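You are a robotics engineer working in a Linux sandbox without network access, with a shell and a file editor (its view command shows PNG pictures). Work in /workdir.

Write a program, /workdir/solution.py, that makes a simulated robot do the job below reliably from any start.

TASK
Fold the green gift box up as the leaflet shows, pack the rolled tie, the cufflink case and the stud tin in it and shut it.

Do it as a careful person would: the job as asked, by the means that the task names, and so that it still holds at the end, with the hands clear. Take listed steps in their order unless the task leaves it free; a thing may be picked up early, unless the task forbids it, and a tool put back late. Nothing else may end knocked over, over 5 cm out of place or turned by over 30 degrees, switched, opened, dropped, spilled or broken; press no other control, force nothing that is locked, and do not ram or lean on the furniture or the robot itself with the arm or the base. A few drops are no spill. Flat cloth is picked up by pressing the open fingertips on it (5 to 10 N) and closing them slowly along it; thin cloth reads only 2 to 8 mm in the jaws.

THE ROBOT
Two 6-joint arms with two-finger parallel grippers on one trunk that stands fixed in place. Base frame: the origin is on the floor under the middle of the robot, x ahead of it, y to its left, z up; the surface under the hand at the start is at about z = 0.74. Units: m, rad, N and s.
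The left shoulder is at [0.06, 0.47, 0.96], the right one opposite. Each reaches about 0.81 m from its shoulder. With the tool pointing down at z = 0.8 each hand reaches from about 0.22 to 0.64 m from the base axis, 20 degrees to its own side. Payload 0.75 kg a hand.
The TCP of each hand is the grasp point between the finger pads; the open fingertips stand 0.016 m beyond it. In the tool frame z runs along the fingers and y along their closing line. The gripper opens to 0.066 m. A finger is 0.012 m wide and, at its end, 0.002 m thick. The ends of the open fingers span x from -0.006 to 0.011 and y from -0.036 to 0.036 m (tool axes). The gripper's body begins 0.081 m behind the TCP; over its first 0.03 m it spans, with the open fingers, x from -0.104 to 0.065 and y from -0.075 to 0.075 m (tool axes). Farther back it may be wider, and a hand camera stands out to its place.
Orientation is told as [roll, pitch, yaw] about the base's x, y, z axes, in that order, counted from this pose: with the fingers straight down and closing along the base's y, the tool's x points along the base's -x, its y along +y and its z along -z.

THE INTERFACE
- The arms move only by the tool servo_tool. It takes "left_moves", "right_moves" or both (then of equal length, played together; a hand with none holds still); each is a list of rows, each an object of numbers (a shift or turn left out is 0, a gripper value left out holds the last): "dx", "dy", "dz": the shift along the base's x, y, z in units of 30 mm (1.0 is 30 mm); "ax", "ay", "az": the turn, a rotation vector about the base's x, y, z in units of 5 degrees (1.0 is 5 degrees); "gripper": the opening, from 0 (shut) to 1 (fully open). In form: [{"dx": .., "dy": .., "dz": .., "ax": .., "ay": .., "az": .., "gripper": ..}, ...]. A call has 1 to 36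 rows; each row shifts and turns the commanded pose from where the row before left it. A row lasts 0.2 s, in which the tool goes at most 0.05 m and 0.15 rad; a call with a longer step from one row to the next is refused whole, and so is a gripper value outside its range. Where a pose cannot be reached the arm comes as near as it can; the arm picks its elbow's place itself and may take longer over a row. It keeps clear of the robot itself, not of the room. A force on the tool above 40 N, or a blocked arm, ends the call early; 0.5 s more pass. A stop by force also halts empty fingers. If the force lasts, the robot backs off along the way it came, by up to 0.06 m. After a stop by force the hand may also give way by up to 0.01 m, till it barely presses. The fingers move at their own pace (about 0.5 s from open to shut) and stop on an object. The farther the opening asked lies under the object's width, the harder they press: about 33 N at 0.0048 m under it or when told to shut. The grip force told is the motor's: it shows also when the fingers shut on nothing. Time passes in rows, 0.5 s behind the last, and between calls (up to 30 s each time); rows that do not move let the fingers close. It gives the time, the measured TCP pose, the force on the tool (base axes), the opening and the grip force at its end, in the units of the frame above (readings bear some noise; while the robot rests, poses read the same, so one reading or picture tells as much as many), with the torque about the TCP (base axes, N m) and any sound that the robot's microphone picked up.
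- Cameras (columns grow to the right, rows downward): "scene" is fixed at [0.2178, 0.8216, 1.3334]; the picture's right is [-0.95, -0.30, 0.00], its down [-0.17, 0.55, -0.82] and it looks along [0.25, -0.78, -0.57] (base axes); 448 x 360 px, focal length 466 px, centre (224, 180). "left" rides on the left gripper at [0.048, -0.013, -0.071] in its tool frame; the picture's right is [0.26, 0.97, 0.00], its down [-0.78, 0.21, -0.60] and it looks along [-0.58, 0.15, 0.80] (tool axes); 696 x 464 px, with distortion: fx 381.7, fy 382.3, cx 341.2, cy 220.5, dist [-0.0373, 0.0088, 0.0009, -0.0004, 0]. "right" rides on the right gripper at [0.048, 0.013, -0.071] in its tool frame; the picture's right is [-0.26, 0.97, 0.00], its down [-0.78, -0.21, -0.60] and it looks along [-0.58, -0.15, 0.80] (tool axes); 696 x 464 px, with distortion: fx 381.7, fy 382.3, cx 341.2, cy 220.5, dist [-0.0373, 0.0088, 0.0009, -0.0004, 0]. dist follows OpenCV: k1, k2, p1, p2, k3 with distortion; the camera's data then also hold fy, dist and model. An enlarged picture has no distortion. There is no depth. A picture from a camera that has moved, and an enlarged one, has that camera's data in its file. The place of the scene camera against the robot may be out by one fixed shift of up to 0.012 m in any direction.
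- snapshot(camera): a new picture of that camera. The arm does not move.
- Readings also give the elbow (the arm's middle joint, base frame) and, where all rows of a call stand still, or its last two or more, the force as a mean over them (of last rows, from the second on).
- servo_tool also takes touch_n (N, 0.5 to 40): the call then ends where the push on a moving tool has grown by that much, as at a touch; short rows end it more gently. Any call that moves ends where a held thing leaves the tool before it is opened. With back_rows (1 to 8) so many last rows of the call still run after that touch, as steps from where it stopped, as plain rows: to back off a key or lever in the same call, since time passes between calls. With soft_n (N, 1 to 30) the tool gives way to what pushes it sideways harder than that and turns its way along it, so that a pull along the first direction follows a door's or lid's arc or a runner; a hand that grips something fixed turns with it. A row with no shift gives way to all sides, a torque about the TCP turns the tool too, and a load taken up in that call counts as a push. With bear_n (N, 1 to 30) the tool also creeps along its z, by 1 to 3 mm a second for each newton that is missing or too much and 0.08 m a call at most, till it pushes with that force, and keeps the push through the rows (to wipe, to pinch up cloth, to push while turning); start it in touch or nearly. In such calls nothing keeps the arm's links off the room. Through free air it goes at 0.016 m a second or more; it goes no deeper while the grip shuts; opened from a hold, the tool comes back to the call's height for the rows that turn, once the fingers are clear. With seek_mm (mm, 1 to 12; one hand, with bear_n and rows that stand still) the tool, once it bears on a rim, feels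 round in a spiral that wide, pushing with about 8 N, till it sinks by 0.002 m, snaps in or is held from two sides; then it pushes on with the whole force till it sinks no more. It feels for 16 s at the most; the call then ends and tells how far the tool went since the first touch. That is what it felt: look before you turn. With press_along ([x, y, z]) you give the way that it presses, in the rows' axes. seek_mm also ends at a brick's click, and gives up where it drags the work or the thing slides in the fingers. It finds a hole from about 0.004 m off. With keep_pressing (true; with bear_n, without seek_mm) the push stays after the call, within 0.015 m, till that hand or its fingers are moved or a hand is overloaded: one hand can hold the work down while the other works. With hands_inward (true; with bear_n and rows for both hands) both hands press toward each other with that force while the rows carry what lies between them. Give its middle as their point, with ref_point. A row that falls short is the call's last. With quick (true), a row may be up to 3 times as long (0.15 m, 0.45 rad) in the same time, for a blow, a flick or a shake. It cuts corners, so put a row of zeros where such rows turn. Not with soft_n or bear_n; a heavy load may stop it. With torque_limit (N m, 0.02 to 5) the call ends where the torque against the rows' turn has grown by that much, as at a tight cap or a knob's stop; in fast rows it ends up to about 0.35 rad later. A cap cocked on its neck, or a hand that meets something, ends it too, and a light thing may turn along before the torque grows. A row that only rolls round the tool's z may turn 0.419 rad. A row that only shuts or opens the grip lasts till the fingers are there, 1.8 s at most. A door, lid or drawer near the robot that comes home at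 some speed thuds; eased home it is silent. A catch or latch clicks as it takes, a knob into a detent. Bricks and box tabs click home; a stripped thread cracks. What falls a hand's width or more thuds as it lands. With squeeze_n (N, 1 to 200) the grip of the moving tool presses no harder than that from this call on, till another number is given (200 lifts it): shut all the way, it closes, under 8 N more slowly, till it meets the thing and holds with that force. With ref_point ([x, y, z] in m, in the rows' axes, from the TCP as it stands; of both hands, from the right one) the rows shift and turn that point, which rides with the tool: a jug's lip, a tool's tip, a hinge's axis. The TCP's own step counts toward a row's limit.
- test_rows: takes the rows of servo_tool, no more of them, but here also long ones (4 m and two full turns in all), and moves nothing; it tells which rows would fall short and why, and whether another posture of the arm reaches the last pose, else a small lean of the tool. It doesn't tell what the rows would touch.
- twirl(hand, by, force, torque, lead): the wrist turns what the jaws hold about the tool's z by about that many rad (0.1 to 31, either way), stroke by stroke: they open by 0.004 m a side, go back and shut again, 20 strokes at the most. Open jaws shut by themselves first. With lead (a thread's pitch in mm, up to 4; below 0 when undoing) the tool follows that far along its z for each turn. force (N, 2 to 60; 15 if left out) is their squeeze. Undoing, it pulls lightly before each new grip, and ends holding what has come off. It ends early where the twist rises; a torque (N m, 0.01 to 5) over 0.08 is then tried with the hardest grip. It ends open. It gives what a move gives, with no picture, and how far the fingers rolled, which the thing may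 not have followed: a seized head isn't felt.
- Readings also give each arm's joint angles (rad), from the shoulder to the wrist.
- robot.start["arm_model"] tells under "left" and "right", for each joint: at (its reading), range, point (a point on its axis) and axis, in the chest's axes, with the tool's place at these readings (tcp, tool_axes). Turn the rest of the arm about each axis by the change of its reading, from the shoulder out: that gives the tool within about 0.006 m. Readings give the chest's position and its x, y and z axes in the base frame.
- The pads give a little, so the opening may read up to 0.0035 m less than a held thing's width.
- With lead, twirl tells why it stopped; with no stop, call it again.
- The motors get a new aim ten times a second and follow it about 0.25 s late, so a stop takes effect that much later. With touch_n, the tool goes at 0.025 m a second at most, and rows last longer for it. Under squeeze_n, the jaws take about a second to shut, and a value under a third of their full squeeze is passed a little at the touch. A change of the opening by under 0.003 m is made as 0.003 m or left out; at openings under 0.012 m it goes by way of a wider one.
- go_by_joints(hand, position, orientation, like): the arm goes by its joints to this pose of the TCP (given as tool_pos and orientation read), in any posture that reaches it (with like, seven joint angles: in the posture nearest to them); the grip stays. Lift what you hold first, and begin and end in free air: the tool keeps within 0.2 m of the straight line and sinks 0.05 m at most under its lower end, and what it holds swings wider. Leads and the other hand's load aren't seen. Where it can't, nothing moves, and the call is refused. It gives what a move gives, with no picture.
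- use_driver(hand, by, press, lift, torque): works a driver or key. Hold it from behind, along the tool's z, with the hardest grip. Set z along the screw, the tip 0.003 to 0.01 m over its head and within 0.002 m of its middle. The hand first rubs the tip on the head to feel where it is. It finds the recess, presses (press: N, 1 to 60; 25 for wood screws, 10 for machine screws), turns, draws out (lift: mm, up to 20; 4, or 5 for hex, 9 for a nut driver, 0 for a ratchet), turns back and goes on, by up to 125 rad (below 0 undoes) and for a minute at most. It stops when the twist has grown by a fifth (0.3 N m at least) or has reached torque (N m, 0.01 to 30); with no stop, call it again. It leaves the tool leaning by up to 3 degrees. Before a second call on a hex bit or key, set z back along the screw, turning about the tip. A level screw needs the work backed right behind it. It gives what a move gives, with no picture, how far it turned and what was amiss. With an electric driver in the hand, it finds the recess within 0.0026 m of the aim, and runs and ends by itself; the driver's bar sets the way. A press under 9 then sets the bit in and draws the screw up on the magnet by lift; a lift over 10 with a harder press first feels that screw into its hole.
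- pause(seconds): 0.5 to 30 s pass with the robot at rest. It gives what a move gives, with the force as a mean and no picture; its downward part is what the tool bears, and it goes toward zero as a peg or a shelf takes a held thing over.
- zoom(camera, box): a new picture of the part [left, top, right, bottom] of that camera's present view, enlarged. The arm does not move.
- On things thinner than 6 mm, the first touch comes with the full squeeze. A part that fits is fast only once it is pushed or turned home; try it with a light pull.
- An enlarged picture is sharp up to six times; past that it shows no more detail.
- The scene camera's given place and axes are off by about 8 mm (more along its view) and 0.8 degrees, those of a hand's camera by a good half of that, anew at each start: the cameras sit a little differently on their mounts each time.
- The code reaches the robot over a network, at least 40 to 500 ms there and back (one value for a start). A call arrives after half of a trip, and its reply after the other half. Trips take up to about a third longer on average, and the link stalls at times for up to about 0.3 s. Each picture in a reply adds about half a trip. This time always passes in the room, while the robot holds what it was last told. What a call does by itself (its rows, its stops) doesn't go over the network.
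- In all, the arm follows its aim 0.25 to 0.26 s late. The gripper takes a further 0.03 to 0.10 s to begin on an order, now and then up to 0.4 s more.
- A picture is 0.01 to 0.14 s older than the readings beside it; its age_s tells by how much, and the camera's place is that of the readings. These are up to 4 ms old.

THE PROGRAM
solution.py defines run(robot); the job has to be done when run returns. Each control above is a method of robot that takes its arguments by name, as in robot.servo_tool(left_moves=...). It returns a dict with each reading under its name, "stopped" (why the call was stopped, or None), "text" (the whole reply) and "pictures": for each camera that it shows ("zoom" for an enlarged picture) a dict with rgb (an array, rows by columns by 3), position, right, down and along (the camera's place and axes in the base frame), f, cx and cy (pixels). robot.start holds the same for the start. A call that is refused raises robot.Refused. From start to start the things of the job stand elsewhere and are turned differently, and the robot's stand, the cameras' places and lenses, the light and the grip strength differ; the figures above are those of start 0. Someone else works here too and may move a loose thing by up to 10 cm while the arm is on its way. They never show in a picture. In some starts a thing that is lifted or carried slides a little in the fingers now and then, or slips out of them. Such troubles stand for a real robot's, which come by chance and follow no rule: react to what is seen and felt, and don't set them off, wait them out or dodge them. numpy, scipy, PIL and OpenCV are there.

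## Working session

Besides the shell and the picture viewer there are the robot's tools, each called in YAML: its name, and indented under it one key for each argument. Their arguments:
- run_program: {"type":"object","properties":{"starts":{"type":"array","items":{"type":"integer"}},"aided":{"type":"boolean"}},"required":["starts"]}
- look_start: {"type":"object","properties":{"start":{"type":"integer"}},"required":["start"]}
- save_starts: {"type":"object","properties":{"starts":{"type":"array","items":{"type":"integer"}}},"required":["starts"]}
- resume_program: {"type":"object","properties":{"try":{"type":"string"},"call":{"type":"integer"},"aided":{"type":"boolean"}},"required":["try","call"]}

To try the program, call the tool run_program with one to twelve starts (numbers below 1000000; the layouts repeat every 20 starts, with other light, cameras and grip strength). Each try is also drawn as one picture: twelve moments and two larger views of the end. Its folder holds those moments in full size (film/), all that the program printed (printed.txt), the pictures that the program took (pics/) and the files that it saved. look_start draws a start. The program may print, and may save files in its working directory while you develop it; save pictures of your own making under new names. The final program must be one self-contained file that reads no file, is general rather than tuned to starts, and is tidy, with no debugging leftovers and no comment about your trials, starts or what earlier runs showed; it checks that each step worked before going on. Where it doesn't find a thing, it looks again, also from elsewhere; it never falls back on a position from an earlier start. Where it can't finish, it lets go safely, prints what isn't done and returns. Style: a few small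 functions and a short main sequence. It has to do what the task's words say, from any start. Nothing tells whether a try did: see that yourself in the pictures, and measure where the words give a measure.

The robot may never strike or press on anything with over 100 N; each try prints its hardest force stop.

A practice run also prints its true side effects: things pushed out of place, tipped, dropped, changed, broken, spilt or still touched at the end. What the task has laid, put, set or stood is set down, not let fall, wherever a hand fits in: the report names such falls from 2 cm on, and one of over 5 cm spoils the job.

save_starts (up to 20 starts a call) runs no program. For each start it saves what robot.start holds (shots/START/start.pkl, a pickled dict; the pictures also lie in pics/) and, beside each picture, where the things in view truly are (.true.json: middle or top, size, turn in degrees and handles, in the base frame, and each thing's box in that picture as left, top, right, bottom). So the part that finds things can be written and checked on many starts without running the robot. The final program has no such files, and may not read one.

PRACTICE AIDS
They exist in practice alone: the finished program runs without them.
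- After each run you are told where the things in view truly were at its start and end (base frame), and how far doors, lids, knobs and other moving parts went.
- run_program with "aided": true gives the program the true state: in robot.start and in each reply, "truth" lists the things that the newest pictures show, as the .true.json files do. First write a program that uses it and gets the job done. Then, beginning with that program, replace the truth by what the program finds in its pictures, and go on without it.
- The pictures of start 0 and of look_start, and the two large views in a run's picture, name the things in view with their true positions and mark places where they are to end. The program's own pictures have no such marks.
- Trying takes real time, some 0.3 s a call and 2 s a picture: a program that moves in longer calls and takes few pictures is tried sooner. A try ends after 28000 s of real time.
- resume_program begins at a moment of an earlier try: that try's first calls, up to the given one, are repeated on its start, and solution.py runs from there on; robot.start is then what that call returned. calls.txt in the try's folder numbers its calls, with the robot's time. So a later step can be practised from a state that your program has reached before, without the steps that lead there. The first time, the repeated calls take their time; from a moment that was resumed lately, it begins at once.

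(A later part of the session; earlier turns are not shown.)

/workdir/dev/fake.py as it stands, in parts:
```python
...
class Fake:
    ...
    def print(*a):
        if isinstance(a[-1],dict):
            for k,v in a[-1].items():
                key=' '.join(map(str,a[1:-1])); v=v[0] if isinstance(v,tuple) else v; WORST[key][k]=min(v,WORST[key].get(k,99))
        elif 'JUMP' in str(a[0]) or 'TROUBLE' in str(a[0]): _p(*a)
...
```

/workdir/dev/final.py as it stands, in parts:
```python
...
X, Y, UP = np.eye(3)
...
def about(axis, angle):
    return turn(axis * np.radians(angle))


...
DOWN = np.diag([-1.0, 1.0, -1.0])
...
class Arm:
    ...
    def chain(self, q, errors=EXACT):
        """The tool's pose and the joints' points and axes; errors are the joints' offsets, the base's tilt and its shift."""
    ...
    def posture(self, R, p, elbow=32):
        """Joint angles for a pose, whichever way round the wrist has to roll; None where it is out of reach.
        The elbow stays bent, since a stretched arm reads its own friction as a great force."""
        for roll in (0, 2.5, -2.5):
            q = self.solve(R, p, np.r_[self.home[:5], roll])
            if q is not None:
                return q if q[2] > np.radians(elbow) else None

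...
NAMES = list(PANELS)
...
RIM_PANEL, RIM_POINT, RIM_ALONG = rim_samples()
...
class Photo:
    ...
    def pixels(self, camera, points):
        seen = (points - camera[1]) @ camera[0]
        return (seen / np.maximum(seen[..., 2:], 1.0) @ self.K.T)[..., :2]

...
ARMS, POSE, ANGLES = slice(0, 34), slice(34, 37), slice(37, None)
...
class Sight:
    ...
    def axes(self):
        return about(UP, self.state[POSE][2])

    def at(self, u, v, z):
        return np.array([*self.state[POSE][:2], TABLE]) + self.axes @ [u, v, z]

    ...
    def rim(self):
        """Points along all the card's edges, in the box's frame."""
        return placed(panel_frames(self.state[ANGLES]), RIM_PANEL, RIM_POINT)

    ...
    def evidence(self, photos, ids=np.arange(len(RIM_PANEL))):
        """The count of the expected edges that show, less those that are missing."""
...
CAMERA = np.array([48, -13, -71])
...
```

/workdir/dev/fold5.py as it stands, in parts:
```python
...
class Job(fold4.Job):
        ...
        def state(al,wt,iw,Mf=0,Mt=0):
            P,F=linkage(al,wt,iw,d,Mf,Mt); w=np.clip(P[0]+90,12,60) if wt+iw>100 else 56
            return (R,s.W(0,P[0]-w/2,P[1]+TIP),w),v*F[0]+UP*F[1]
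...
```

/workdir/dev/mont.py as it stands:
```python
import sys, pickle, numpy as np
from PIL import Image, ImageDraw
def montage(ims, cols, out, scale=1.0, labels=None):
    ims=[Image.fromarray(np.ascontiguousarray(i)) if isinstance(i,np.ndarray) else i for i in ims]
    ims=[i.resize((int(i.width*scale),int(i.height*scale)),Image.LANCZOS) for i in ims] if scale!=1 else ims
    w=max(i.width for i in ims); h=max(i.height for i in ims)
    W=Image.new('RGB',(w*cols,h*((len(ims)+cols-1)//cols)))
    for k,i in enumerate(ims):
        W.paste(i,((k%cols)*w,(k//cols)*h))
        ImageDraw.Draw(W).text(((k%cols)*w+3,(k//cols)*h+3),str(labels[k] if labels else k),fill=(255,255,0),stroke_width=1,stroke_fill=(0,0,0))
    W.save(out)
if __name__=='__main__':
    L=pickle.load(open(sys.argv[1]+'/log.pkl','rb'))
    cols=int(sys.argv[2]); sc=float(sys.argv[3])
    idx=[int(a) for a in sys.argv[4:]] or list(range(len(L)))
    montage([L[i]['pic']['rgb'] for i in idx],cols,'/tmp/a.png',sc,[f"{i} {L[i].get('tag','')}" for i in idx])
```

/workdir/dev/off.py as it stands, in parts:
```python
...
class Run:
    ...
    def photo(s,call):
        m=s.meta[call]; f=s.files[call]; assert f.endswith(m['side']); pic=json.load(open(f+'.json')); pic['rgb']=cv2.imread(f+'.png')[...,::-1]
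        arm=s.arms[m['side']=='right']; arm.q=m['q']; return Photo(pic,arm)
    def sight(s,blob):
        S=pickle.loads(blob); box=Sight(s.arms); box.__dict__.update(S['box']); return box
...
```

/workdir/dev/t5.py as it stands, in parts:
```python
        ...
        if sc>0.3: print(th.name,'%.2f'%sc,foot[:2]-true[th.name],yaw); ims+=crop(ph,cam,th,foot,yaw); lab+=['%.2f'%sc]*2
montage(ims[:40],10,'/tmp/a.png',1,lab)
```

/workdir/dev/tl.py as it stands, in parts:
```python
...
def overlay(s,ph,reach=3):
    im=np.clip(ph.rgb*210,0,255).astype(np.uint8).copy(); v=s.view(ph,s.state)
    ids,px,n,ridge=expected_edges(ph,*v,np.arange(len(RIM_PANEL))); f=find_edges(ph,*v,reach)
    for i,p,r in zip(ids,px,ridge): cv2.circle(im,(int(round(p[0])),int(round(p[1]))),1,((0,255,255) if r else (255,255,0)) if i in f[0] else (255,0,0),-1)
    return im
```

```bash
cd /workdir; python3 dev/brief.py 072 22 31 | cut -c1-220
```

```text
## start22 par:case par:tin par:tie d d nick(s+=4)@142 d sweep(s+=82)@188 d d lever(s-=12)@234 sweep(s-=83)@267 turn(be-=78)@287 turn(fe-=78)@307 turn d(be+=80)@339 turn(fe+=81)@358 lift(F=42 T=1 I=1)@385 break(F=23 T=41
  !! rolled tie moved 59 to [0.393, -0.251, 0.757] call 744 hand 0.08 away
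  
  pack the rolled tie: the jaws missed the rolled tie
 (B=28 L=0)@754 put:tie put:case put:tin close s 
  !! rolled tie moved 15 to [0.298, -0.025, 0.76] call 812 hand 0.10 away
  
  !! cufflink case moved 17 to [0.381, -0.02, 0.756] call 812 hand 0.10 away
  
  !! stud tin moved 32 to [0.34, -0.053, 0.766] call 812 hand 0.06 away
  <812 right 3  at 48 N > 
  bring the box into place: stopped in row 3 (right hand): the force on the tool passed its limit at 48 N (the readings are from aft
  SEEN{T~80/94 I~99/85} 
  !! rolled tie moved 4 to [0.296, -0.032, 0.76] call 838 hand 0.13 away
  
  !! cufflink case moved 5 to [0.379, -0.028, 0.756] call 838 hand 0.14 away
  
  !! stud tin moved 5 to [0.337, -0.061, 0.766] call 838 hand 0.10 away
 (B=87 L=93 fl=87)@857 
  END t=1934 calls 857 wall 1681 cpu 98 
## start31 par:tie par:tin par:case d nick(s+=4)@128 d sweep(s+=83)@174 d <179 left 14  at 40 N > 
  bring the box into place: stopped in row 14 (left hand): the force on the tool passed its limit at 40 N (the readings are from aft
  d lever(s-=12)@221 d sweep <241 left 7  at 45 N > 
  bend the side- panel: stopped in row 7 (left hand): the force on the tool passed its limit at 45 N (the readings are from after th
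 (s-=12)@251 sweep(s-=84)@284 turn(be-=79)@304 turn(fe-=81)@324 turn d <329 right 6  at 40 N > 
  bring the box into place: stopped in row 6 (right hand): the force on the tool passed its limit at 40 N (the readings are from aft
  d(be+=76)@370 turn(fe+=76)@389 lift <404 right 4  at 40 N > 
  raise the front wall: stopped in row 4 (right hand): the force on the tool passed its limit at 40 N (the readings are from after t
 (F=0 T=0 I=0)@413 lift <421 left 7  at 43 N > 
  raise the front wall: stopped in row 7 (left hand): the force on the tool passed its limit at 43 N (the readings are from after th
 (F=0 T=0 I=0)@430 lift <445 right 4  at 40 N > 
  raise the front wall: stopped in row 4 (right hand): the force on the tool passed its limit at 40 N (the readings are from after t
 (F=0 T=0 I=0)@454 lift(F=42 T=1 I=1)@481 break(F=19 T=47 I=1 s-=79 s+=76)@501 lock clickclick(F=89 T=84 I=95)@555 s lever(w+=9)@587 sweep(w+=96)@620 s sweep <645 left 2  at 40 N > 
  bend the wing- panel: stopped in row 2 (right hand): the force on the tool passed its limit at 40 N (the readings are from after t
 (w-=0)@655 SEEN{w-~38/0} sweep(w-=0)@686 SEEN{w-~38/0} sweep <693 right 9  at 40 N > 
  bend the wing- panel: stopped in row 9 (right hand): the force on the tool passed its limit at 40 N (the readings are from after t
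 (w-=0)@703 SEEN{w-~39/0} sweep(w-=0)@733 sweep(w-=0)@766 sweep(w-=0)@800 s sweep(w-=0)@845 SEEN{w-~36/0} sweep(w-=0)@875 SEEN{w-~35/0} sweep(w-=0)@905 SEEN{w-~36/0} 
  The job is not finished: could not bend the wing- panel
  
  END t=2079 calls 907 wall 1767 cpu 108 
```

```bash
cd /workdir; cat dev/harness.py; sed 's/  */ /g' runs/072_start22/fine.txt | awk '$1>=790 && $1<=813' | cut -c1-230 | head -40; head -c 600 runs/072_start22/fine.txt
```

```text
# ================================================================ dev harness
import pickle as _pk, builtins as _b, time as _t, traceback as _tb
np.set_printoptions(precision=1, suppress=True, linewidth=200)
_OUT = open('out.txt', 'w'); _FINE = open('fine.txt', 'w')
def print(*a): _b.print(*a, file=_OUT, flush=True); _b.print(*a, file=_FINE, flush=True)
_TRUE = {'side-':'left side','side+':'right side','front ear-':'left front ear','front ear+':'right front ear','back ear-':'left back ear','back ear+':'right back ear','front':'front wall','top':'wall top','inner':'inner wall','back':'back wall','lid':'lid','wing-':'left lid wing','wing+':'right lid wing','flap':'lid flap'}
_SH = {n: n.replace('front ear', 'fe').replace('back ear', 'be').replace('side', 's').replace('wing', 'w').replace('front', 'F').replace('top', 'T').replace('inner', 'I').replace('back', 'B').replace('lid', 'L').replace('flap', 'fl') for n in _TRUE}
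class _Done(Exception): pass
class _H:
    calls = 0; time = 0; T = {}; job = None; looks = []; states = {}; reply = None; photos = []
def _true_pose():
    b = _H.T.get('box'); return None if not b else np.array([b['centre'][0] * 1000, b['centre'][1] * 1000, b['yaw']])
def _true_angles(): return {n: _H.T[t]['now'] for n, t in _TRUE.items() if t in _H.T}
def _tr(): return f"{_true_pose()} " + ' '.join(f'{_SH[n]}={a:.0f}' for n, a in _true_angles().items() if abs(a) > 0.7) + (f" tilt {_H.T['box']['tilt']}" if _H.T.get('box', {}).get('tilt') else '')
class _Proxy:
    def __init__(s, robot): s._r = robot; s.start = robot.start; s.Refused = robot.Refused; s._note(robot.start)
    def _note(s, r):
        _H.time = r.get('time', _H.time); _H.reply = r = {**(_H.reply or {}), **r}
        for t in r.get('truth') or []:
            n = t['name'].replace('green gift box', '').strip() or 'box'; old = _H.T.get(n); _H.T[n] = t
            if old and n in ('box', 'rolled tie', 'cufflink case', 'stud tin', 'box leaflet'):
                d = 1000 * np.linalg.norm(np.subtract(t['centre'], old['centre']))
                if d > (15 if n == 'box' else 4):
                    far = min(np.linalg.norm(np.subtract(t['centre'], r[a + '_tool_pos'])) for a in ('left', 'right'))
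                    if far > (0.27 if n == 'box' else 0.05) or n == 'box leaflet': print(f'  !! {n} moved {d:.0f} to {t["centre"]} call {_H.calls} hand {far:.2f} away')
    def __getattr__(s, name):
        def call(**k):
            _H.calls += 1; r = getattr(s._r, name)(**k); s._note(r)
            if name == 'servo_tool':
                a = 'left' if 'left_moves' in k else 'right'; heard = [l for l in r['text'].split('\n') if 'heard' in l]
                arm = getattr(_H.job, a); box = _H.job.box; tp = _true_pose(); arm.read(r); R, p = arm.pose()
                B, o = (box.axes, box.at(0, 0, 0)) if tp is None else (about(UP, tp[2]), np.r_[tp[:2], TABLE])
                _b.print(f'   {_H.calls} {a[0]}', *[B.T @ (p + R @ [0, f * arm.width / 2, TIP] - o) for f in (-1, 1)], f'w {arm.width:.1f} F', B.T @ r[a + '_wrist_force'], '|', _tr(), *heard, file=_FINE, flush=True)
                if heard or r['stopped']: print(f'  .. call {_H.calls}', a, (r['stopped'] or '')[:90], *heard)
            return r
        return call
def _dump():
    _pk.dump(dict(looks=_H.looks, states=_H.states, photos=_H.photos, model={k: v for k, v in _H.start.items() if k != 'pictures'}), open('log.pkl', 'wb'))
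def _state(job):
    return _pk.dumps(dict(box={k: v for k, v in job.box.__dict__.items() if k != 'arms'}, arms=[a.__dict__ for a in job.arms], job={k: v for k, v in job.__dict__.items() if k not in ('robot', 'left', 'right', 'arms', 'box')}, T=_H.T))
def _wrap(owner, name, before=None, after=None):
    f = owner[name] if isinstance(owner, dict) else getattr(owner, name)
    def g(*a, **k):
        before and before(*a, **k); r = f(*a, **k); after and after(r, *a, **k); return r
    owner.__setitem__(name, g) if isinstance(owner, dict) else setattr(owner, name, g)
def _report(tag, job):
    tp, ta, box = _true_pose(), _true_angles(), job.box
    if tp is None: return print(f'    {tag} [{_H.calls}]', box.state[POSE], ' '.join(f'{_SH[n]}={box[n]:.0f}' for n in _TRUE if abs(box[n]) > 1.5))
    print(f'    {tag} [{_H.calls}] err', box.state[POSE] - tp, '|', _tr(), '|', ' '.join(f'{_SH[n]}~{box[n]:.0f}' for n, a in ta.items() if abs(box[n] - a) > 2.5))
def _cheat(job):
    tp, ta, box = _true_pose(), _true_angles(), job.box
    if not CHEAT or tp is None or not hasattr(job, 'bias'): return
    if np.abs(box.state[POSE] - tp - job.bias).max() > 5: print('    CHEAT pose'); box.state[POSE] = tp + job.bias
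    for n, a in ta.items():
        if abs(box[n] - a) > 7 and n not in box.fixed: print('    CHEAT', n); box[n] = a
def _photo(r, job, arm):
    r.call = _H.calls; _H.photos.append(dict(call=_H.calls, side=arm.side, q=arm.q, T=dict(_H.T), state=job.box.state.copy()))
def _pre_look(job, *a, **k): _H.before = _state(job)
def _post_look(r, job, *a, **k):
    _H.looks.append(dict(call=_H.calls, before=_H.before, args=(a, k), after=job.box.state.copy(), T=dict(_H.T), share=r)); _report('look %.2f' % r, job); _cheat(job); _H.states[_H.calls] = _state(job); _dump()
def _post_cal(r, job):
    _report('calibrated', job); print('    offsets', *[np.r_[np.degrees(a.errors[:8]), a.errors[8:]] for a in job.arms], 'eye', job.box.state[14:17], job.box.state[31:34])
    if _true_pose() is not None: job.bias = job.box.state[POSE] - _true_pose()
def _post_spot(r, job, thing):
    t = _H.T.get(thing.name); _H.states[_H.calls] = _state(job)
    print(f'    spot {thing.name} [{_H.calls}]', r[0][:2], r[1], *(('err', r[0][:2] - 1000 * np.array(t['centre'][:2]), round((r[1] - t['yaw'] + 90) % 180 - 90) if thing is CASE else '', 'z', t['centre'][2], 'tilt', t.get('tilt')) if t else ()))
def _step(name):
    def before(job, *a, **k):
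        tag = name + ' ' + ' '.join(str(getattr(x, 'name', x)) for x in a[:1])
        if UPTO and tag.startswith(UPTO): raise _Done()
        print(f'{tag} t={_H.time:.0f}')
    return before
_wrap(Job, 'photo', after=_photo); _wrap(Job, 'look', _pre_look, _post_look); _wrap(Job, 'calibrate', after=_post_cal); _wrap(globals(), 'spot', after=_post_spot)
for _n in STEPS: _n in globals() and _wrap(globals(), _n, _step(_n))
_init, _run = Job.__init__, run
def _job_init(job, robot):
    _init(job, robot); _H.job = job
    if RESUME:
        S = _pk.loads(_H.old['states'][RESUME[1]]); job.box.__dict__.update(S['box']); job.__dict__.update(S['job']); _H.T = {**S['T'], **_H.T}
        for a, d in zip(job.arms, S['arms']): a.__dict__.update(d)
Job.__init__ = _job_init
def run(robot):
    if RESUME:
        _H.old = _pk.load(open(f'/workdir/runs/{RESUME[0]}/log.pkl', 'rb')); _H.calls = RESUME[1]
        for k in ('arm_model', 'chest position'): robot.start.setdefault(k, _H.old['model'][k])
    _H.start = robot.start; t0 = _t.time()
    try:
        if BODY: exec(BODY, {**globals(), 'job': Job(_Proxy(robot))})
        else: _run(_Proxy(robot))
    except _Done: pass
    except Exception: print(_tb.format_exc()[-900:])
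    print(f'END t={_H.time:.0f} calls {_H.calls} wall {_t.time() - t0:.0f} from {_t.strftime("%H:%M:%S", _t.gmtime(t0))} cpu {_t.process_time():.0f}', _tr(), [(n, _H.T[n]['centre']) for n in ('rolled tie', 'cufflink case', 'stud tin') if n in _H.T]); _dump()
 790 r [ 53. -60.9 187.8] [ -2.1 -25.7 196.4] w 66.0 F [11.5 14.3 2.2] | [332. -32. -3.] s-=91 s+=89 fe-=90 fe+=90 be-=94 be+=96 F=90 T=80 I=99 B=28 w-=92 w+=90 fl=53
 792 l [-50.5 397.7 270.6] [-53.9 463.6 270.4] w 66.0 F [-1.2 -1.6 -0.2] | [332. -32. -3.] s-=91 s+=89 fe-=90 fe+=90 be-=94 be+=96 F=90 T=80 I=99 B=28 w-=92 w+=90 fl=53
 793 r [ 97. -305.5 194.4] [ 63.7 -248.8 200. ] w 66.0 F [10.4 6. 1.1] | [332. -32. -3.] s-=91 s+=89 fe-=90 fe+=90 be-=94 be+=96 F=90 T=80 I=99 B=28 w-=92 w+=90 fl=53
 794 r [ 96.7 -306.3 194. ] [ 63.4 -249.6 199.6] w 66.0 F [10.7 5.9 1.2] | [332. -32. -3.] s-=91 s+=89 fe-=90 fe+=90 be-=94 be+=96 F=90 T=80 I=99 B=28 w-=92 w+=90 fl=53
 796 r [ 137.6 -279.7 177.3] [ 102.1 -224.1 177.7] w 66.0 F [-9.1 -5.7 -0.6] | [332. -32. -3.] s-=91 s+=89 fe-=90 fe+=90 be-=94 be+=96 F=90 T=80 I=99 B=28 w-=92 w+=90 fl=53
 797 r [ 137.4 -280.3 57.5] [ 100.6 -225.6 57.5] w 66.0 F [2.7 2. 4. ] | [332. -32. -3.] s-=91 s+=89 fe-=90 fe+=90 be-=94 be+=96 F=90 T=80 I=99 B=28 w-=92 w+=90 fl=53
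 798 r [ 139.5 -279.4 6.9] [ 103.9 -223.9 6.6] w 66.0 F [-8.8 -4.8 4. ] | [332. -32. -3.] s-=91 s+=89 fe-=90 fe+=90 be-=94 be+=96 F=90 T=80 I=99 B=28 w-=92 w+=90 fl=53
 799 r [ 135. -269.8 6.7] [ 111. -232.1 6.6] w 44.7 F [-3.3 -1.9 3.5] | [332. -32. -3.] s-=91 s+=89 fe-=90 fe+=90 be-=94 be+=96 F=90 T=80 I=99 B=28 w-=92 w+=90 fl=53
 800 r [ 29.1 -55.9 72.4] [-15.6 -57. 72.9] w 44.7 F [ -6.8 -11.6 1.1] | [332. -32. -3.] s-=91 s+=89 fe-=90 fe+=90 be-=94 be+=96 F=90 T=80 I=99 B=28 w-=92 w+=90 fl=53
 801 r [ 26.1 -48.9 13.8] [-18.9 -49.4 14.1] w 45.0 F [-0.6 -2.6 12.7] | [331. -35. -3.] s-=91 s+=89 fe-=90 fe+=90 be-=94 be+=96 F=90 T=80 I=99 B=27 w-=92 w+=90 fl=53
 802 r [ 32.8 -48.5 13.2] [-25.4 -49.2 13.5] w 58.2 F [-2.9 -3.4 0.6] | [331. -35. -3.] s-=91 s+=89 fe-=90 fe+=90 be-=94 be+=96 F=90 T=80 I=99 B=27 w-=92 w+=90 fl=53
 803 r [ 28.2 -49.6 13. ] [-30. -49.1 14.3] w 58.2 F [ 2.1 4.4 -2.7] | [331. -35. -3.] s-=91 s+=89 fe-=90 fe+=90 be-=94 be+=96 F=90 T=80 I=99 B=27 w-=92 w+=90 fl=53
 804 r [ 35.9 -42.4 176.6] [-22.3 -44. 176.5] w 58.2 F [-0.7 -1.1 -6.4] | [331. -35. -3.] s-=91 s+=89 fe-=90 fe+=90 be-=94 be+=96 F=90 T=80 I=99 B=27 w-=92 w+=90 fl=53
 805 l [-49.4 399.8 271.1] [-52.9 465.7 270.4] w 66.0 F [ 0.3 0.6 -1.1] | [331. -35. -3.] s-=91 s+=89 fe-=90 fe+=90 be-=94 be+=96 F=90 T=80 I=99 B=27 w-=92 w+=90 fl=53
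 806 r [ 10.6 -107.8 189.2] [-45.8 -73.9 194.7] w 66.0 F [ 6.8 11.1 -0.2] | [331. -35. -3.] s-=91 s+=89 fe-=90 fe+=90 be-=94 be+=96 F=90 T=80 I=99 B=27 w-=92 w+=90 fl=53
 807 r [ 10.2 -108.3 189.3] [-46.1 -74.2 195. ] w 66.0 F [ 7.2 10.4 -1. ] | [331. -35. -3.] s-=91 s+=89 fe-=90 fe+=90 be-=94 be+=96 F=90 T=80 I=99 B=27 w-=92 w+=90 fl=53
 809 r [ 9.9 -109.9 183.5] [ 9.3 -79.9 182.8] w 30.0 F [5.7 8.6 1. ] | [331. -35. -3.] s-=91 s+=89 fe-=90 fe+=90 be-=94 be+=96 F=90 T=80 I=99 B=27 w-=92 w+=90 fl=53
 810 r [ 2.5 -105.7 49.4] [ 2.3 -77.2 50.1] w 28.5 F [-1.3 -3.1 30.1] | [333. -32. -2.] s-=91 s+=89 fe-=91 fe+=90 be-=94 be+=96 F=91 T=92 I=87 B=27 w-=92 w+=90 fl=53
 811 r [ 3.6 -84.5 49.9] [ 3.6 -84.5 49.9] w 0.0 F [-1.7 1.4 22.6] | [333. -32. -3.] s-=91 s+=90 fe-=90 fe+=90 be-=94 be+=96 F=89 T=95 I=84 B=25 w-=92 w+=90 fl=53 tilt 2
 812 r [ 3. -84.8 50.4] [ 2.9 -82.7 50.4] w 2.1 F [4.7 7.4 6. ] | [338. -17. -1.] s-=91 s+=90 fe-=90 fe+=90 be-=94 be+=96 F=89 T=94 I=85 B=25 w-=92 w+=90 fl=53
 813 l [-49.1 382.8 271.4] [-51.4 448.7 270.6] w 66.0 F [-1.1 -1.6 0.7] | [338. -18. -2.] s-=91 s+=90 fe-=90 fe+=90 be-=94 be+=96 F=89 T=94 I=85 B=25 w-=92 w+=90 fl=53
   1 r [  90.8 -696.5  272.2] [  69.3 -634.1  273. ] w 66.0 F [6.4 5.1 3.9] | [441. 256. -19.] 
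   2 l [-176.9   65.4  275.7] [-179.7  130.5  264.9] w 66.0 F [7.9 1.  4.1] | [441. 256. -19.] 
   3 l [-177.5   65.7  275.3] [-180.2  130.8  264.5] w 66.0 F [8.2 3.7 4.4] | [441. 256. -19.] 
   5 l [-53.7 -71.3 258.5] [-108.6  -34.6  257.2] w 66.0 F [-8.7  6.3 -4.8] | [441. 256. -19.] 
   6 l [-53.7 -71.8 258.8] [-108.5  -35.1  257.5] w 66.0 F [-7.9  5.4 -4.7] | [441. 256. -19.] 
   8 l [-17.7 -32.4 209.8] [ 47.3 -21.3 205.6] w 66.0 F [-17.   10.6  -1.8] | [441. 256. -19.] 
   9 l [-14.3 -28.9 209.
```

```bash
cd /workdir; sed 's/  */ /g' runs/072_start22/out.txt | sed -n '/stand_back_wall/,$p' | cut -c1-260; ls runs/072_start22/pics | tail -40 | tr '\n' ' '
```

```text
stand_back_wall t=1595
 look 0.90 [738] err [ 1.8 -0.9 -0. ] | [336. -50. -2.] s-=91 s+=89 fe-=90 fe+=90 be-=94 be+=96 F=90 T=80 I=99 B=28 w-=92 w+=90 fl=53 | 
pack t=1660
put_in rolled tie t=1660
 spot rolled tie [742] [ 348.2 -289.9] 0 err [ 0.2 -0.9] z 0.757 tilt 0
 !! rolled tie moved 59 to [0.393, -0.251, 0.757] call 744 hand 0.08 away
pack the rolled tie: the jaws missed the rolled tie
 look 0.84 [754] err [ 1.4 -0.9 -0.1] | [336. -50. -2.] s-=91 s+=89 fe-=90 fe+=90 be-=94 be+=96 F=90 T=80 I=99 B=28 w-=92 w+=90 fl=53 | 
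put_in rolled tie t=1698
 spot rolled tie [761] [ 395.1 -250.1] 0 err [ 0.1 -1.1] z 0.757 tilt 0
 spot rolled tie [774] [294.1 -33.2] 0 err [2.1 2.8] z 0.76 tilt 0
put_in cufflink case t=1744
 spot cufflink case [778] [ 546.3 -293.4] 0 err [ 0.3 -3.4] 0 z 0.753 tilt 0
 spot cufflink case [791] [376.4 -34.6] 177 err [ 2.4 -0.6] -1 z 0.756 tilt 0
put_in stud tin t=1784
 spot stud tin [795] [ 440.4 -289.4] 0 err [ 0.4 -1.4] z 0.751 tilt 0
 spot stud tin [808] [335.3 -81. ] 0 err [4.3 5. ] z 0.768 tilt 52
shut t=1819
close_lid t=1819
slide (338, -25, 0) t=1819
 !! rolled tie moved 15 to [0.298, -0.025, 0.76] call 812 hand 0.10 away
 !! cufflink case moved 17 to [0.381, -0.02, 0.756] call 812 hand 0.10 away
 !! stud tin moved 32 to [0.34, -0.053, 0.766] call 812 hand 0.06 away
 .. call 812 right stopped in row 3 (right hand): the force on the tool passed its limit at 48 N (the reading
bring the box into place: stopped in row 3 (right hand): the force on the tool passed its limit at 48 N (the readings are from after the stop); the commanded pose is now the measured one
 look 0.85 [820] err [ 2.2 -1.4 0.2] | [338. -18. -2.] s-=91 s+=90 fe-=90 fe+=90 be-=94 be+=96 F=89 T=94 I=85 B=25 L=-2 w-=92 w+=90 fl=53 | T~80 I~99 fl~56
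 !! rolled tie moved 4 to [0.296, -0.032, 0.76] call 838 hand 0.13 away
 !! cufflink case moved 5 to [0.379, -0.028, 0.756] call 838 hand 0.14 away
 !! stud tin moved 5 to [0.337, -0.061, 0.766] call 838 hand 0.10 away
 look 0.91 [857] err [ 1.7 -1.6 -0.3] | [340. -28. -2.] s-=91 s+=90 fe-=90 fe+=90 be-=90 be+=90 F=89 T=94 I=85 B=87 L=93 w-=92 w+=90 fl=87 | be-~95 be+~96 T~80 I~99
END t=1934 calls 857 wall 1681 from 03:07:11 cpu 98 [340. -28. -2.] s-=91 s+=90 fe-=90 fe+=90 be-=90 be+=90 F=89 T=94 I=85 B=87 L=93 w-=92 w+=90 fl=87 [('rolled tie', [0.3, -0.035, 0.76]), ('cufflink case', [0.383, -0.03, 0.756]), ('stud tin', [0.34, -0.064, 0
752_left.json 752_left.png 754_right.json 754_right.png 775_left.json 775_left.png 777_right.json 777_right.png 800_left.json 800_left.png 802_right.json 802_right.png 806_right.json 806_right.png 816_left.json 816_left.png 818_right.json 818_right.png 822_right.json 822_right.png 825_right.json 825_right.png 839_right.json 839_right.png 843_right.json 843_right.png 856_right.json 856_right.png 860_right.json 860_right.png 873_right.json 873_right.png 884_left.json 884_left.png 886_right.json 886_right.png 922_left.json 922_left.png 924_right.json 924_right.png 
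```

```bash
cd /workdir; sed 's/  */ /g' runs/072_start22/fine.txt | awk '$1>=760 && $1<=791' | sed 's/s-=.*B=/B=/' | cut -c1-170; for s in 20 21 23 32; do echo == $s; sed 's/  */ /g' runs/072_start$s/out.txt | sed -n '/stand_back_wall/,$p' | sed 's/s-=.*B=/B=/' | cut -c1-150; done
```

```text
 760 r [ 47.7 -257.7 181.1] [ 8.4 -205. 187.1] w 66.0 F [-7.7 -5.7 -1.8] | [336. -50. -2.] B=28 w-=92 w+=90 fl=53
 762 r [ 68.4 -229.9 178.8] [ 65.6 -164. 177.9] w 66.0 F [-7.7 -7.4 -0.7] | [336. -50. -2.] B=28 w-=92 w+=90 fl=53
 763 r [ 64.4 -232.9 58. ] [ 62.2 -166.9 58.4] w 66.0 F [1.9 1.7 4.5] | [336. -50. -2.] B=28 w-=92 w+=90 fl=53
 764 r [ 68.1 -231.8 6.3] [ 66.3 -165.9 6.2] w 66.0 F [-3.9 -4.3 3. ] | [336. -50. -2.] B=28 w-=92 w+=90 fl=53
 765 r [ 69.6 -222.2 6.2] [ 68.2 -173.7 6.2] w 48.6 F [-2.8 -2. 4.7] | [336. -50. -2.] B=28 w-=92 w+=90 fl=53
 766 r [-34. -28.6 72.8] [-34.7 20. 72.3] w 48.6 F [ -5.6 -13.8 0.4] | [331. -32. -3.] B=28 w-=92 w+=90 fl=53
 767 r [-34.2 -31.6 9.7] [-35.4 16.9 9.4] w 48.6 F [0.5 0.9 8.9] | [332. -32. -3.] B=28 w-=92 w+=90 fl=53
 768 r [-32.8 -38.7 9.8] [-34.3 23.7 9.3] w 62.4 F [1.7 3.2 0.8] | [331. -32. -3.] B=28 w-=92 w+=90 fl=53
 769 r [-29.8 -42.2 7.4] [-32. 20.1 6.5] w 62.4 F [ 5.5 11.5 -5.4] | [331. -32. -3.] B=28 w-=92 w+=90 fl=53
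 770 r [-28.8 -33.3 180.1] [-29.9 29.1 179.6] w 62.4 F [-0.2 -1.1 -5.5] | [331. -32. -3.] B=28 w-=92 w+=90 fl=53
 771 l [-52.9 396.1 265.8] [-56.4 462. 265.5] w 66.0 F [ 6.3 -2.6 4.5] | [331. -32. -3.] B=28 w-=92 w+=90 fl=53
 772 r [-23. -64. 187.6] [-82.5 -36.7 196. ] w 66.0 F [ 5.8 10.2 -1.1] | [331. -32. -3.] B=28 w-=92 w+=90 fl=53
 773 r [-23.3 -65. 187.2] [-82.9 -37.9 195.8] w 66.0 F [ 7.5 14.2 1.2] | [331. -32. -3.] B=28 w-=92 w+=90 fl=53
 775 l [-51.2 398.2 266.9] [-54.6 464.1 266.7] w 66.0 F [-3.2 -0.4 -7. ] | [331. -32. -3.] B=28 w-=92 w+=90 fl=53
 776 r [ 197.7 -299.9 187.1] [ 170.2 -240.2 192.8] w 66.0 F [-14.9 -5.9 -4. ] | [331. -32. -3.] B=28 w-=92 w+=90 fl=53
 777 r [ 198.5 -300.6 187.5] [ 171.1 -240.8 193.3] w 66.0 F [-14.5 -4.7 -3.9] | [331. -32. -3.] B=28 w-=92 w+=90 fl=53
 779 r [ 230.7 -282.9 177.5] [ 226.5 -217. 177.1] w 66.0 F [-14.3 -7.2 -1.7] | [331. -32. -3.] B=28 w-=92 w+=90 fl=53
 780 r [ 226.3 -284.2 58. ] [ 223.5 -218.2 58.1] w 66.0 F [3.8 1.6 4.1] | [331. -32. -3.] B=28 w-=92 w+=90 fl=53
 781 r [ 231.8 -284.5 7.2] [ 227.9 -218.6 7. ] w 66.0 F [-11.4 -3.8 3.1] | [331. -32. -3.] B=28 w-=92 w+=90 fl=53
 782 r [ 233.2 -273.5 7. ] [ 230.4 -230.1 6.8] w 43.5 F [-6.8 -2.9 2.7] | [331. -32. -3.] B=28 w-=92 w+=90 fl=53
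 783 r [ 48.8 -24.3 72.7] [48.2 19.1 72.2] w 43.5 F [ -9.1 -14.9 -0.2] | [331. -32. -3.] B=28 w-=92 w+=90 fl=53
 784 r [ 47.2 -23.5 10.5] [46.4 20. 10.1] w 43.5 F [ 1.9 3.7 11.5] | [332. -32. -3.] B=28 w-=92 w+=90 fl=53
 785 r [ 47.3 -29.4 10.7] [46.3 26.1 10.2] w 55.5 F [ 0.1 -0.7 0.2] | [332. -32. -3.] B=28 w-=92 w+=90 fl=53
 786 r [ 48.3 -32.1 11. ] [47.3 23.4 9.9] w 55.5 F [ 5. 6.3 -4. ] | [332. -32. -3.] B=28 w-=92 w+=90 fl=53
 787 r [ 49. -24.4 174.8] [ 48.3 31.1 174. ] w 55.5 F [-1.8 -2.2 -6.6] | [332. -32. -3.] B=28 w-=92 w+=90 fl=53
 788 l [-51.1 396.4 270.2] [-54.6 462.3 269.7] w 66.0 F [-1.3 0.1 -2.3] | [332. -32. -3.] B=28 w-=92 w+=90 fl=53
 789 r [ 53.8 -60.3 187.7] [ -1.4 -25.1 196.3] w 66.0 F [11.5 14.6 2.7] | [332. -32. -3.] B=28 w-=92 w+=90 fl=53
 790 r [ 53. -60.9 187.8] [ -2.1 -25.7 196.4] w 66.0 F [11.5 14.3 2.2] | [332. -32. -3.] B=28 w-=92 w+=90 fl=53
== 20
stand_back_wall t=1638
 look 0.88 [801] err [ 0.4 -0.7 -0.4] | [340. -47. -3.] B=29 w-=91 w+=91 fl=54 | T~80 I~99
pack t=1702
put_in rolled tie t=1702
 spot rolled tie [805] [ 433.4 -289.9] 0 err [0.4 0.1] z 0.757 tilt 0
 spot rolled tie [818] [303.6 -30.6] 0 err [3.6 3.4] z 0.76 tilt 0
put_in cufflink case t=1746
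 spot cufflink case [822] [ 546.3 -295.6] 3 err [-0.7 -2.6] 2 z 0.753 tilt 0
 spot cufflink case [835] [381.2 -38.5] 177 err [ 1.2 -0.5] 0 z 0.756 tilt 0
put_in stud tin t=1785
 spot stud tin [839] [ 336.1 -291.3] 0 err [ 0.1 -0.3] z 0.751 tilt 0
 spot stud tin [852] [338.4 -81.4] 0 err [2.4 2.6] z 0.754 tilt 0
shut t=1819
close_lid t=1819
slide (338, -25, 0) t=1819
 !! rolled tie moved 25 to [0.301, -0.01, 0.761] call 856 hand 0.10 away
 !! cufflink case moved 30 to [0.381, -0.008, 0.757] call 856 hand 0.10 away
 !! stud tin moved 27 to [0.34, -0.056, 0.755] call 856 hand 0.05 away
 look 0.90 [864] err [ 0.7 -1. -0.2] | [341. -20. 1.] B=28 w-=91 w+=91 fl=54 | T~80 I~99
 look 0.91 [901] err [ 1.4 -1. -0.3] | [340. -21. 1.] B=88 L=95 w-=91 w+=91 fl=85 | be+~95 T~80 I~99 L~92 fl~75
END t=1930 calls 901 wall 1712 from 03:07:23 cpu 104 [340. -21. 1.] B=88 L=95 w-=91 w+=91 fl=85 [('rolled tie', [0.3, -0.011, 0.76]), ('cufflink case'
== 21
stand_back_wall t=1510
 look 0.87 [743] err [-6.1 0.9 -0.1] | [348. -44. -2.] B=28 w-=90 w+=90 fl=55 | 
pack t=1573
put_in rolled tie t=1573
 spot rolled tie [747] [ 551.4 -289.3] 0 err [-6.6 0.7] z 0.757 tilt 0
 spot rolled tie [761] [301. -25.4] 0 err [-5. 4.6] z 0.76 tilt 0
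put_in cufflink case t=1618
 spot cufflink case [765] [ 374.1 -295.7] 6 err [-6.9 0.3] 2 z 0.753 tilt 0
 spot cufflink case [778] [384.8 -27.9] 177 err [-6.2 1.1] -1 z 0.756 tilt 0
put_in stud tin t=1653
 spot stud tin [782] [ 457. -288.1] 0 err [-6. -0.1] z 0.751 tilt 0
 spot stud tin [795] [338.7 -83.9] 0 err [-4.3 3.1] z 0.754 tilt 0
shut t=1686
close_lid t=1686
 !! cufflink case moved 4 to [0.39, -0.035, 0.756] call 799 hand 0.12 away
 !! stud tin moved 4 to [0.343, -0.091, 0.754] call 799 hand 0.06 away
 !! rolled tie moved 4 to [0.303, -0.043, 0.76] call 813 hand 0.14 away
 !! cufflink case moved 4 to [0.388, -0.041, 0.756] call 813 hand 0.14 away
 !! stud tin moved 4 to [0.341, -0.097, 0.754] call 813 hand 0.09 away
 look 0.84 [832] err [-6.2 -0. -0.6] | [347. -60. -2.] B=88 L=95 w-=89 w+=90 fl=85 | be-~93 be+~93 T~80 I~99 fl~36
END t=1765 calls 832 wall 1565 from 03:07:13 cpu 104 [347. -60. -2.] B=88 L=95 w-=89 w+=90 fl=85 [('rolled tie', [0.306, -0.045, 0.76]), ('cufflink ca
== 23
stand_back_wall t=1663
 look 0.88 [749] err [-3.9 -2.6 -1. ] | [344. -40. -1.] B=29 w-=90 w+=91 fl=53 | 
pack t=1730
put_in rolled tie t=1730
 spot rolled tie [753] [ 543.3 -292.9] 0 err [-5.7 -5.9] z 0.757 tilt 0
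 spot rolled tie [767] [296.3 -26.7] 0 err [-2.7 -0.7] z 0.76 tilt 0
put_in cufflink case t=1779
 spot cufflink case [771] [ 356.9 -290.7] 0 err [-6.1 -3.7] 1 z 0.753 tilt 0
 spot cufflink case [784] [381.4 -25.5] 177 err [-4.6 -2.5] -1 z 0.756 tilt 0
put_in stud tin t=1818
 spot stud tin [788] [ 450.9 -290.4] 0 err [-6.1 -4.4] z 0.751 tilt 0
 spot stud tin [801] [335.5 -71.6] 0 err [-2.5 0.4] z 0.754 tilt 0
shut t=1855
close_lid t=1855
 look 0.92 [838] err [-5. -3.5 -0.3] | [344. -41. -2.] B=88 L=95 w-=90 w+=91 fl=85 | be-~93 be+~93 L~92 fl~72
END t=1940 calls 838 wall 1703 from 03:07:13 cpu 116 [344. -41. -2.] B=88 L=95 w-=90 w+=91 fl=85 [('rolled tie', [0.298, -0.028, 0.76]), ('cufflink ca
== 32
stand_back_wall t=1877
 look 0.87 [839] err [4.8 1.3 0.3] | [330. -51. -1.] B=28 w-=91 w+=91 fl=54 | T~80 I~99
pack t=1945
put_in rolled tie t=1945
 spot rolled tie [843] [ 447.4 -290.6] 0 err [5.4 2.4] z 0.757 tilt 0
 spot rolled tie [856] [297.6 -34. ] 0 err [5.6 5. ] z 0.76 tilt 0
put_in cufflink case t=1991
 spot cufflink case [860] [ 549.6 -291. ] 0 err [4.6 1. ] 2 z 0.753 tilt 0
 spot cufflink case [873] [381. -33.2] 177 err [4. 1.8] -1 z 0.756 tilt 0
put_in stud tin t=2032
 spot stud tin [877] [ 356.1 -289.9] 0 err [5.1 1.1] z 0.751 tilt 0
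 spot stud tin [890] [333.1 -78.1] 0 err [7.1 4.9] z 0.754 tilt 0
shut t=2068
close_lid t=2068
slide (338, -25, 0) t=2068
 !! rolled tie moved 6 to [0.292, -0.033, 0.76] call 893 hand 0.10 away
 !! cufflink case moved 5 to [0.377, -0.03, 0.756] call 893 hand 0.11 away
 !! stud tin moved 6 to [0.327, -0.077, 0.754] call 893 hand 0.06 away
 !! rolled tie moved 21 to [0.293, -0.012, 0.76] call 894 hand 0.10 away
 !! cufflink case moved 22 to [0.38, -0.008, 0.756] call 894 hand 0.11 away
 !! stud tin moved 22 to [0.328, -0.055, 0.754] call 894 hand 0.06 away
 look 0.87 [902] err [ 3.9 1.6 -0.1] | [333. -22. 0.] B=27 L=-1 w-=91 w+=91 fl=54 | T~80 I~99
 !! cufflink case moved 5 to [0.378, -0.013, 0.756] call 920 hand 0.13 away
 !! stud tin moved 4 to [0.326, -0.06, 0.754] call 920 hand 0.10 away
 look 0.92 [939] err [ 3.6 0.9 -0.2] | [335. -30. 0.] B=88 L=95 w-=90 w+=91 fl=85 | be-~95 be+~98 T~80 I~99 L~92
END t=2188 calls 939 wall 1873 from 03:07:23 cpu 112 [335. -30. 0.] B=88 L=95 w-=90 w+=91 fl=85 [('rolled tie', [0.295, -0.018, 0.76]), ('cufflink cas
```

```bash
cd /workdir/dev; cat tl.py | head -40; sed 's/  */ /g' ../runs/072_start31/out.txt | sed -n '/lever wing+/,/686/p' | sed 's/s-=.*I=[0-9]*//' | cut -c1-200
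```

```text
"""dev helpers for the estimator"""
import sys,pickle,time; sys.path.insert(0,'/workdir/dev'); import build
from final import *
from mont import montage
np.set_printoptions(precision=1,suppress=True,linewidth=190)
TRUE={'side-':'left side','side+':'right side','front ear-':'left front ear','front ear+':'right front ear','back ear-':'left back ear','back ear+':'right back ear','front':'front wall','top':'wall top','inner':'inner wall','back':'back wall','lid':'lid','wing-':'left lid wing','wing+':'right lid wing','flap':'lid flap'}
def tdict(t): return {x['name'].replace('green gift box','').strip() or 'box':x for x in t or []}
def overlay(s,ph,reach=3):
    im=np.clip(ph.rgb*210,0,255).astype(np.uint8).copy(); v=s.view(ph,s.state)
    ids,px,n,ridge=expected_edges(ph,*v,np.arange(len(RIM_PANEL))); f=find_edges(ph,*v,reach)
    for i,p,r in zip(ids,px,ridge): cv2.circle(im,(int(round(p[0])),int(round(p[1]))),1,((0,255,255) if r else (255,255,0)) if i in f[0] else (255,0,0),-1)
    return im
lever wing+ t=1291
 look 0.87 [587] err [-2.6 -4. -0.2] | [371. -78. 5.]  w-=1 w+=9 | T~80 I~99
sweep wing+ t=1334
 look 0.87 [620] err [-2.2 -3.4 -1. ] | [373. -77. 7.]  w-=1 w+=96 | T~80 I~99
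slide (378, -80, -3) t=1407
 look 0.87 [632] err [-1.9 -3.7 -0.5] | [376. -76. 0.]  w-=1 w+=96 | T~80 I~99
sweep wing- t=1431
 .. call 645 left stopped in row 2 (right hand): the force on the tool passed its limit at 40 N (the reading
bend the wing- panel: stopped in row 2 (right hand): the force on the tool passed its limit at 40 N (the readings are from after the stop); the commanded pose is now the measured one
 look 0.90 [655] err [-2.4 -3.6 -0.5] | [377. -79. -2.]  w+=96 | T~80 I~99 w-~38
sweep wing- t=1489
 look 0.86 [686] err [-1.4 -3.5 -0.5] | [375. -81. -2.]  w+=96 | T~80 I~99 w-~38
```

```bash
cd /workdir/dev; cat > t11.py <<'E'
from off import *
r=Run('072_start31'); L=[l for l in r.log['looks'] if l['call']==655][0]
box=r.sight(L['before']); box.state=L['after'].copy(); ph=[r.photo(c) for c in (653,655)] if 653 in r.files else None
print([c for c in r.files if 640<c<660])
ph=[r.photo(c) for c in r.files if 648<c<=655]
ids=np.flatnonzero(np.isin(RIM_PANEL,[NAMES.index('wing-')]))
ims=[]
for a in (0,3,6,10,15,20,30,38,45):
    box['wing-']=a; print(a,[round(box.evidence([p],ids),1) for p in ph],[round(box.evidence([p]),1) for p in ph])
    if a in (0,38): ims+=[overlay(box,p) for p in ph]
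cv2.imwrite('/tmp/a.png',np.vstack([np.hstack(ims[:2]),np.hstack(ims[2:])])[...,::-1])
E
python3 t11.py
```

```text
[653, 655]
0 [np.float32(19.8), np.float32(-0.8)] [np.float32(148.3), np.float32(95.0)]
3 [np.float32(19.4), np.float32(-0.8)] [np.float32(147.9), np.float32(95.0)]
6 [np.float32(19.4), np.float32(-0.8)] [np.float32(147.9), np.float32(95.0)]
10 [np.float32(25.8), np.float32(-0.8)] [np.float32(154.3), np.float32(95.0)]
15 [np.float32(24.8), np.float32(0.0)] [np.float32(153.3), np.float32(95.8)]
20 [np.float32(17.4), np.float32(0.0)] [np.float32(145.9), np.float32(95.8)]
30 [np.float32(27.8), np.float32(0.0)] [np.float32(156.3), np.float32(95.8)]
38 [np.float32(12.2), np.float32(0.0)] [np.float32(140.7), np.float32(95.8)]
45 [np.float32(8.4), np.float32(0.0)] [np.float32(136.1), np.float32(95.8)]
```

View /tmp/a.png

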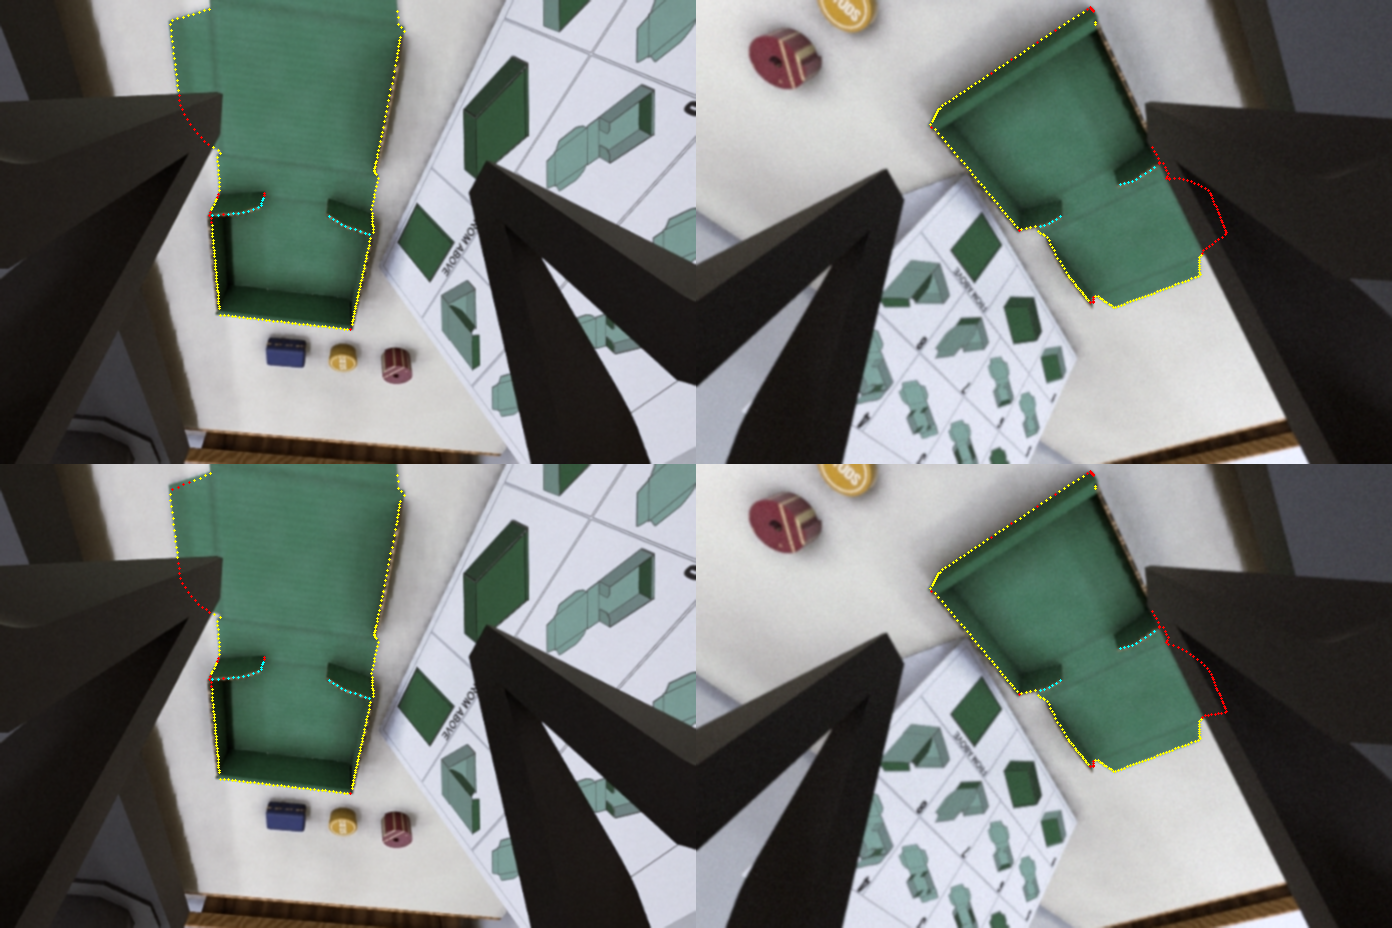

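```bash
cd /workdir/dev; cat > t12.py <<'E'
from off import *
r=Run('072_start31'); L=[l for l in r.log['looks'] if l['call']==655][0]
box=r.sight(L['before']); box.state=L['after'].copy(); box['wing-']=0; box['wing+']=0
ph=[r.photo(c) for c in (653,655)]
def view(p,place,spin,pose,ang={}):
    arm=p.arm; m=np.array([1,arm.sign,1]); R=about(UP,spin)@DOWN; t=np.array(place)-R@(CAMERA*m)
    R0,p0=arm.chain(p.q)[:2]; cam=(R@R0.T@p.given[0], t+R@R0.T@(p.given[1]-p0))
    q=arm.posture(R,t); print(arm.side,None if q is None else np.degrees(q))
    s=box.state.copy(); box.state[POSE]=pose
    for k,v in ang.items(): box[k]=v
    pts=box.at(0,0,0)+box.rim()@box.axes.T; box.state=s
    im=np.where((p.rgb.max(2)<0.2)[...,None],60,230).astype(np.uint8).repeat(3,2)
    for x,y in p.pixels(cam,pts): cv2.circle(im,(int(x),int(y)),1,(255,0,0),-1)
    return cv2.resize(im,None,fx=.6,fy=.6,interpolation=cv2.INTER_AREA)
rows=[]
for pose,ang in ((378,-80,-3),{}),((364,-80,4),{}),((338,-25,0),{'back':28,'wing-':90,'wing+':90,'flap':53}):
    x,y,_=pose
    rows.append(np.hstack([view(ph[0],(x-10,y+410,1130),-100,pose,ang),view(ph[1],(x-88,max(y,-80)-165,1130),82,pose,ang),view(ph[1],(x-60,max(y,-80)-140,1130),90,pose,ang)]))
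cv2.imwrite('/tmp/a.png',np.vstack(rows)[...,::-1])
E
python3 t12.py
```

```text
left [ 31.3   1.2  88.8  -0.   90.  -68.8]
right [ 47.3   1.7  88.2  -0.   90.2 -34.7]
right [ 47.7   8.5  79.5  -0.   92.1 -42.3]
left [ 32.4  -1.1  91.5  -0.   89.6 -67.6]
right [ 49.   -0.1  90.4  -0.   89.8 -33.1]
right [ 49.2   6.6  81.9  -0.   91.5 -40.8]
left [ 26.3 -10.5 101.8  -0.   88.7 -73.7]
right [ 57.2   5.4  83.5  -0.   91.1 -24.8]
right [ 56.8  12.4  74.1  -0.   93.6 -33.3]
```

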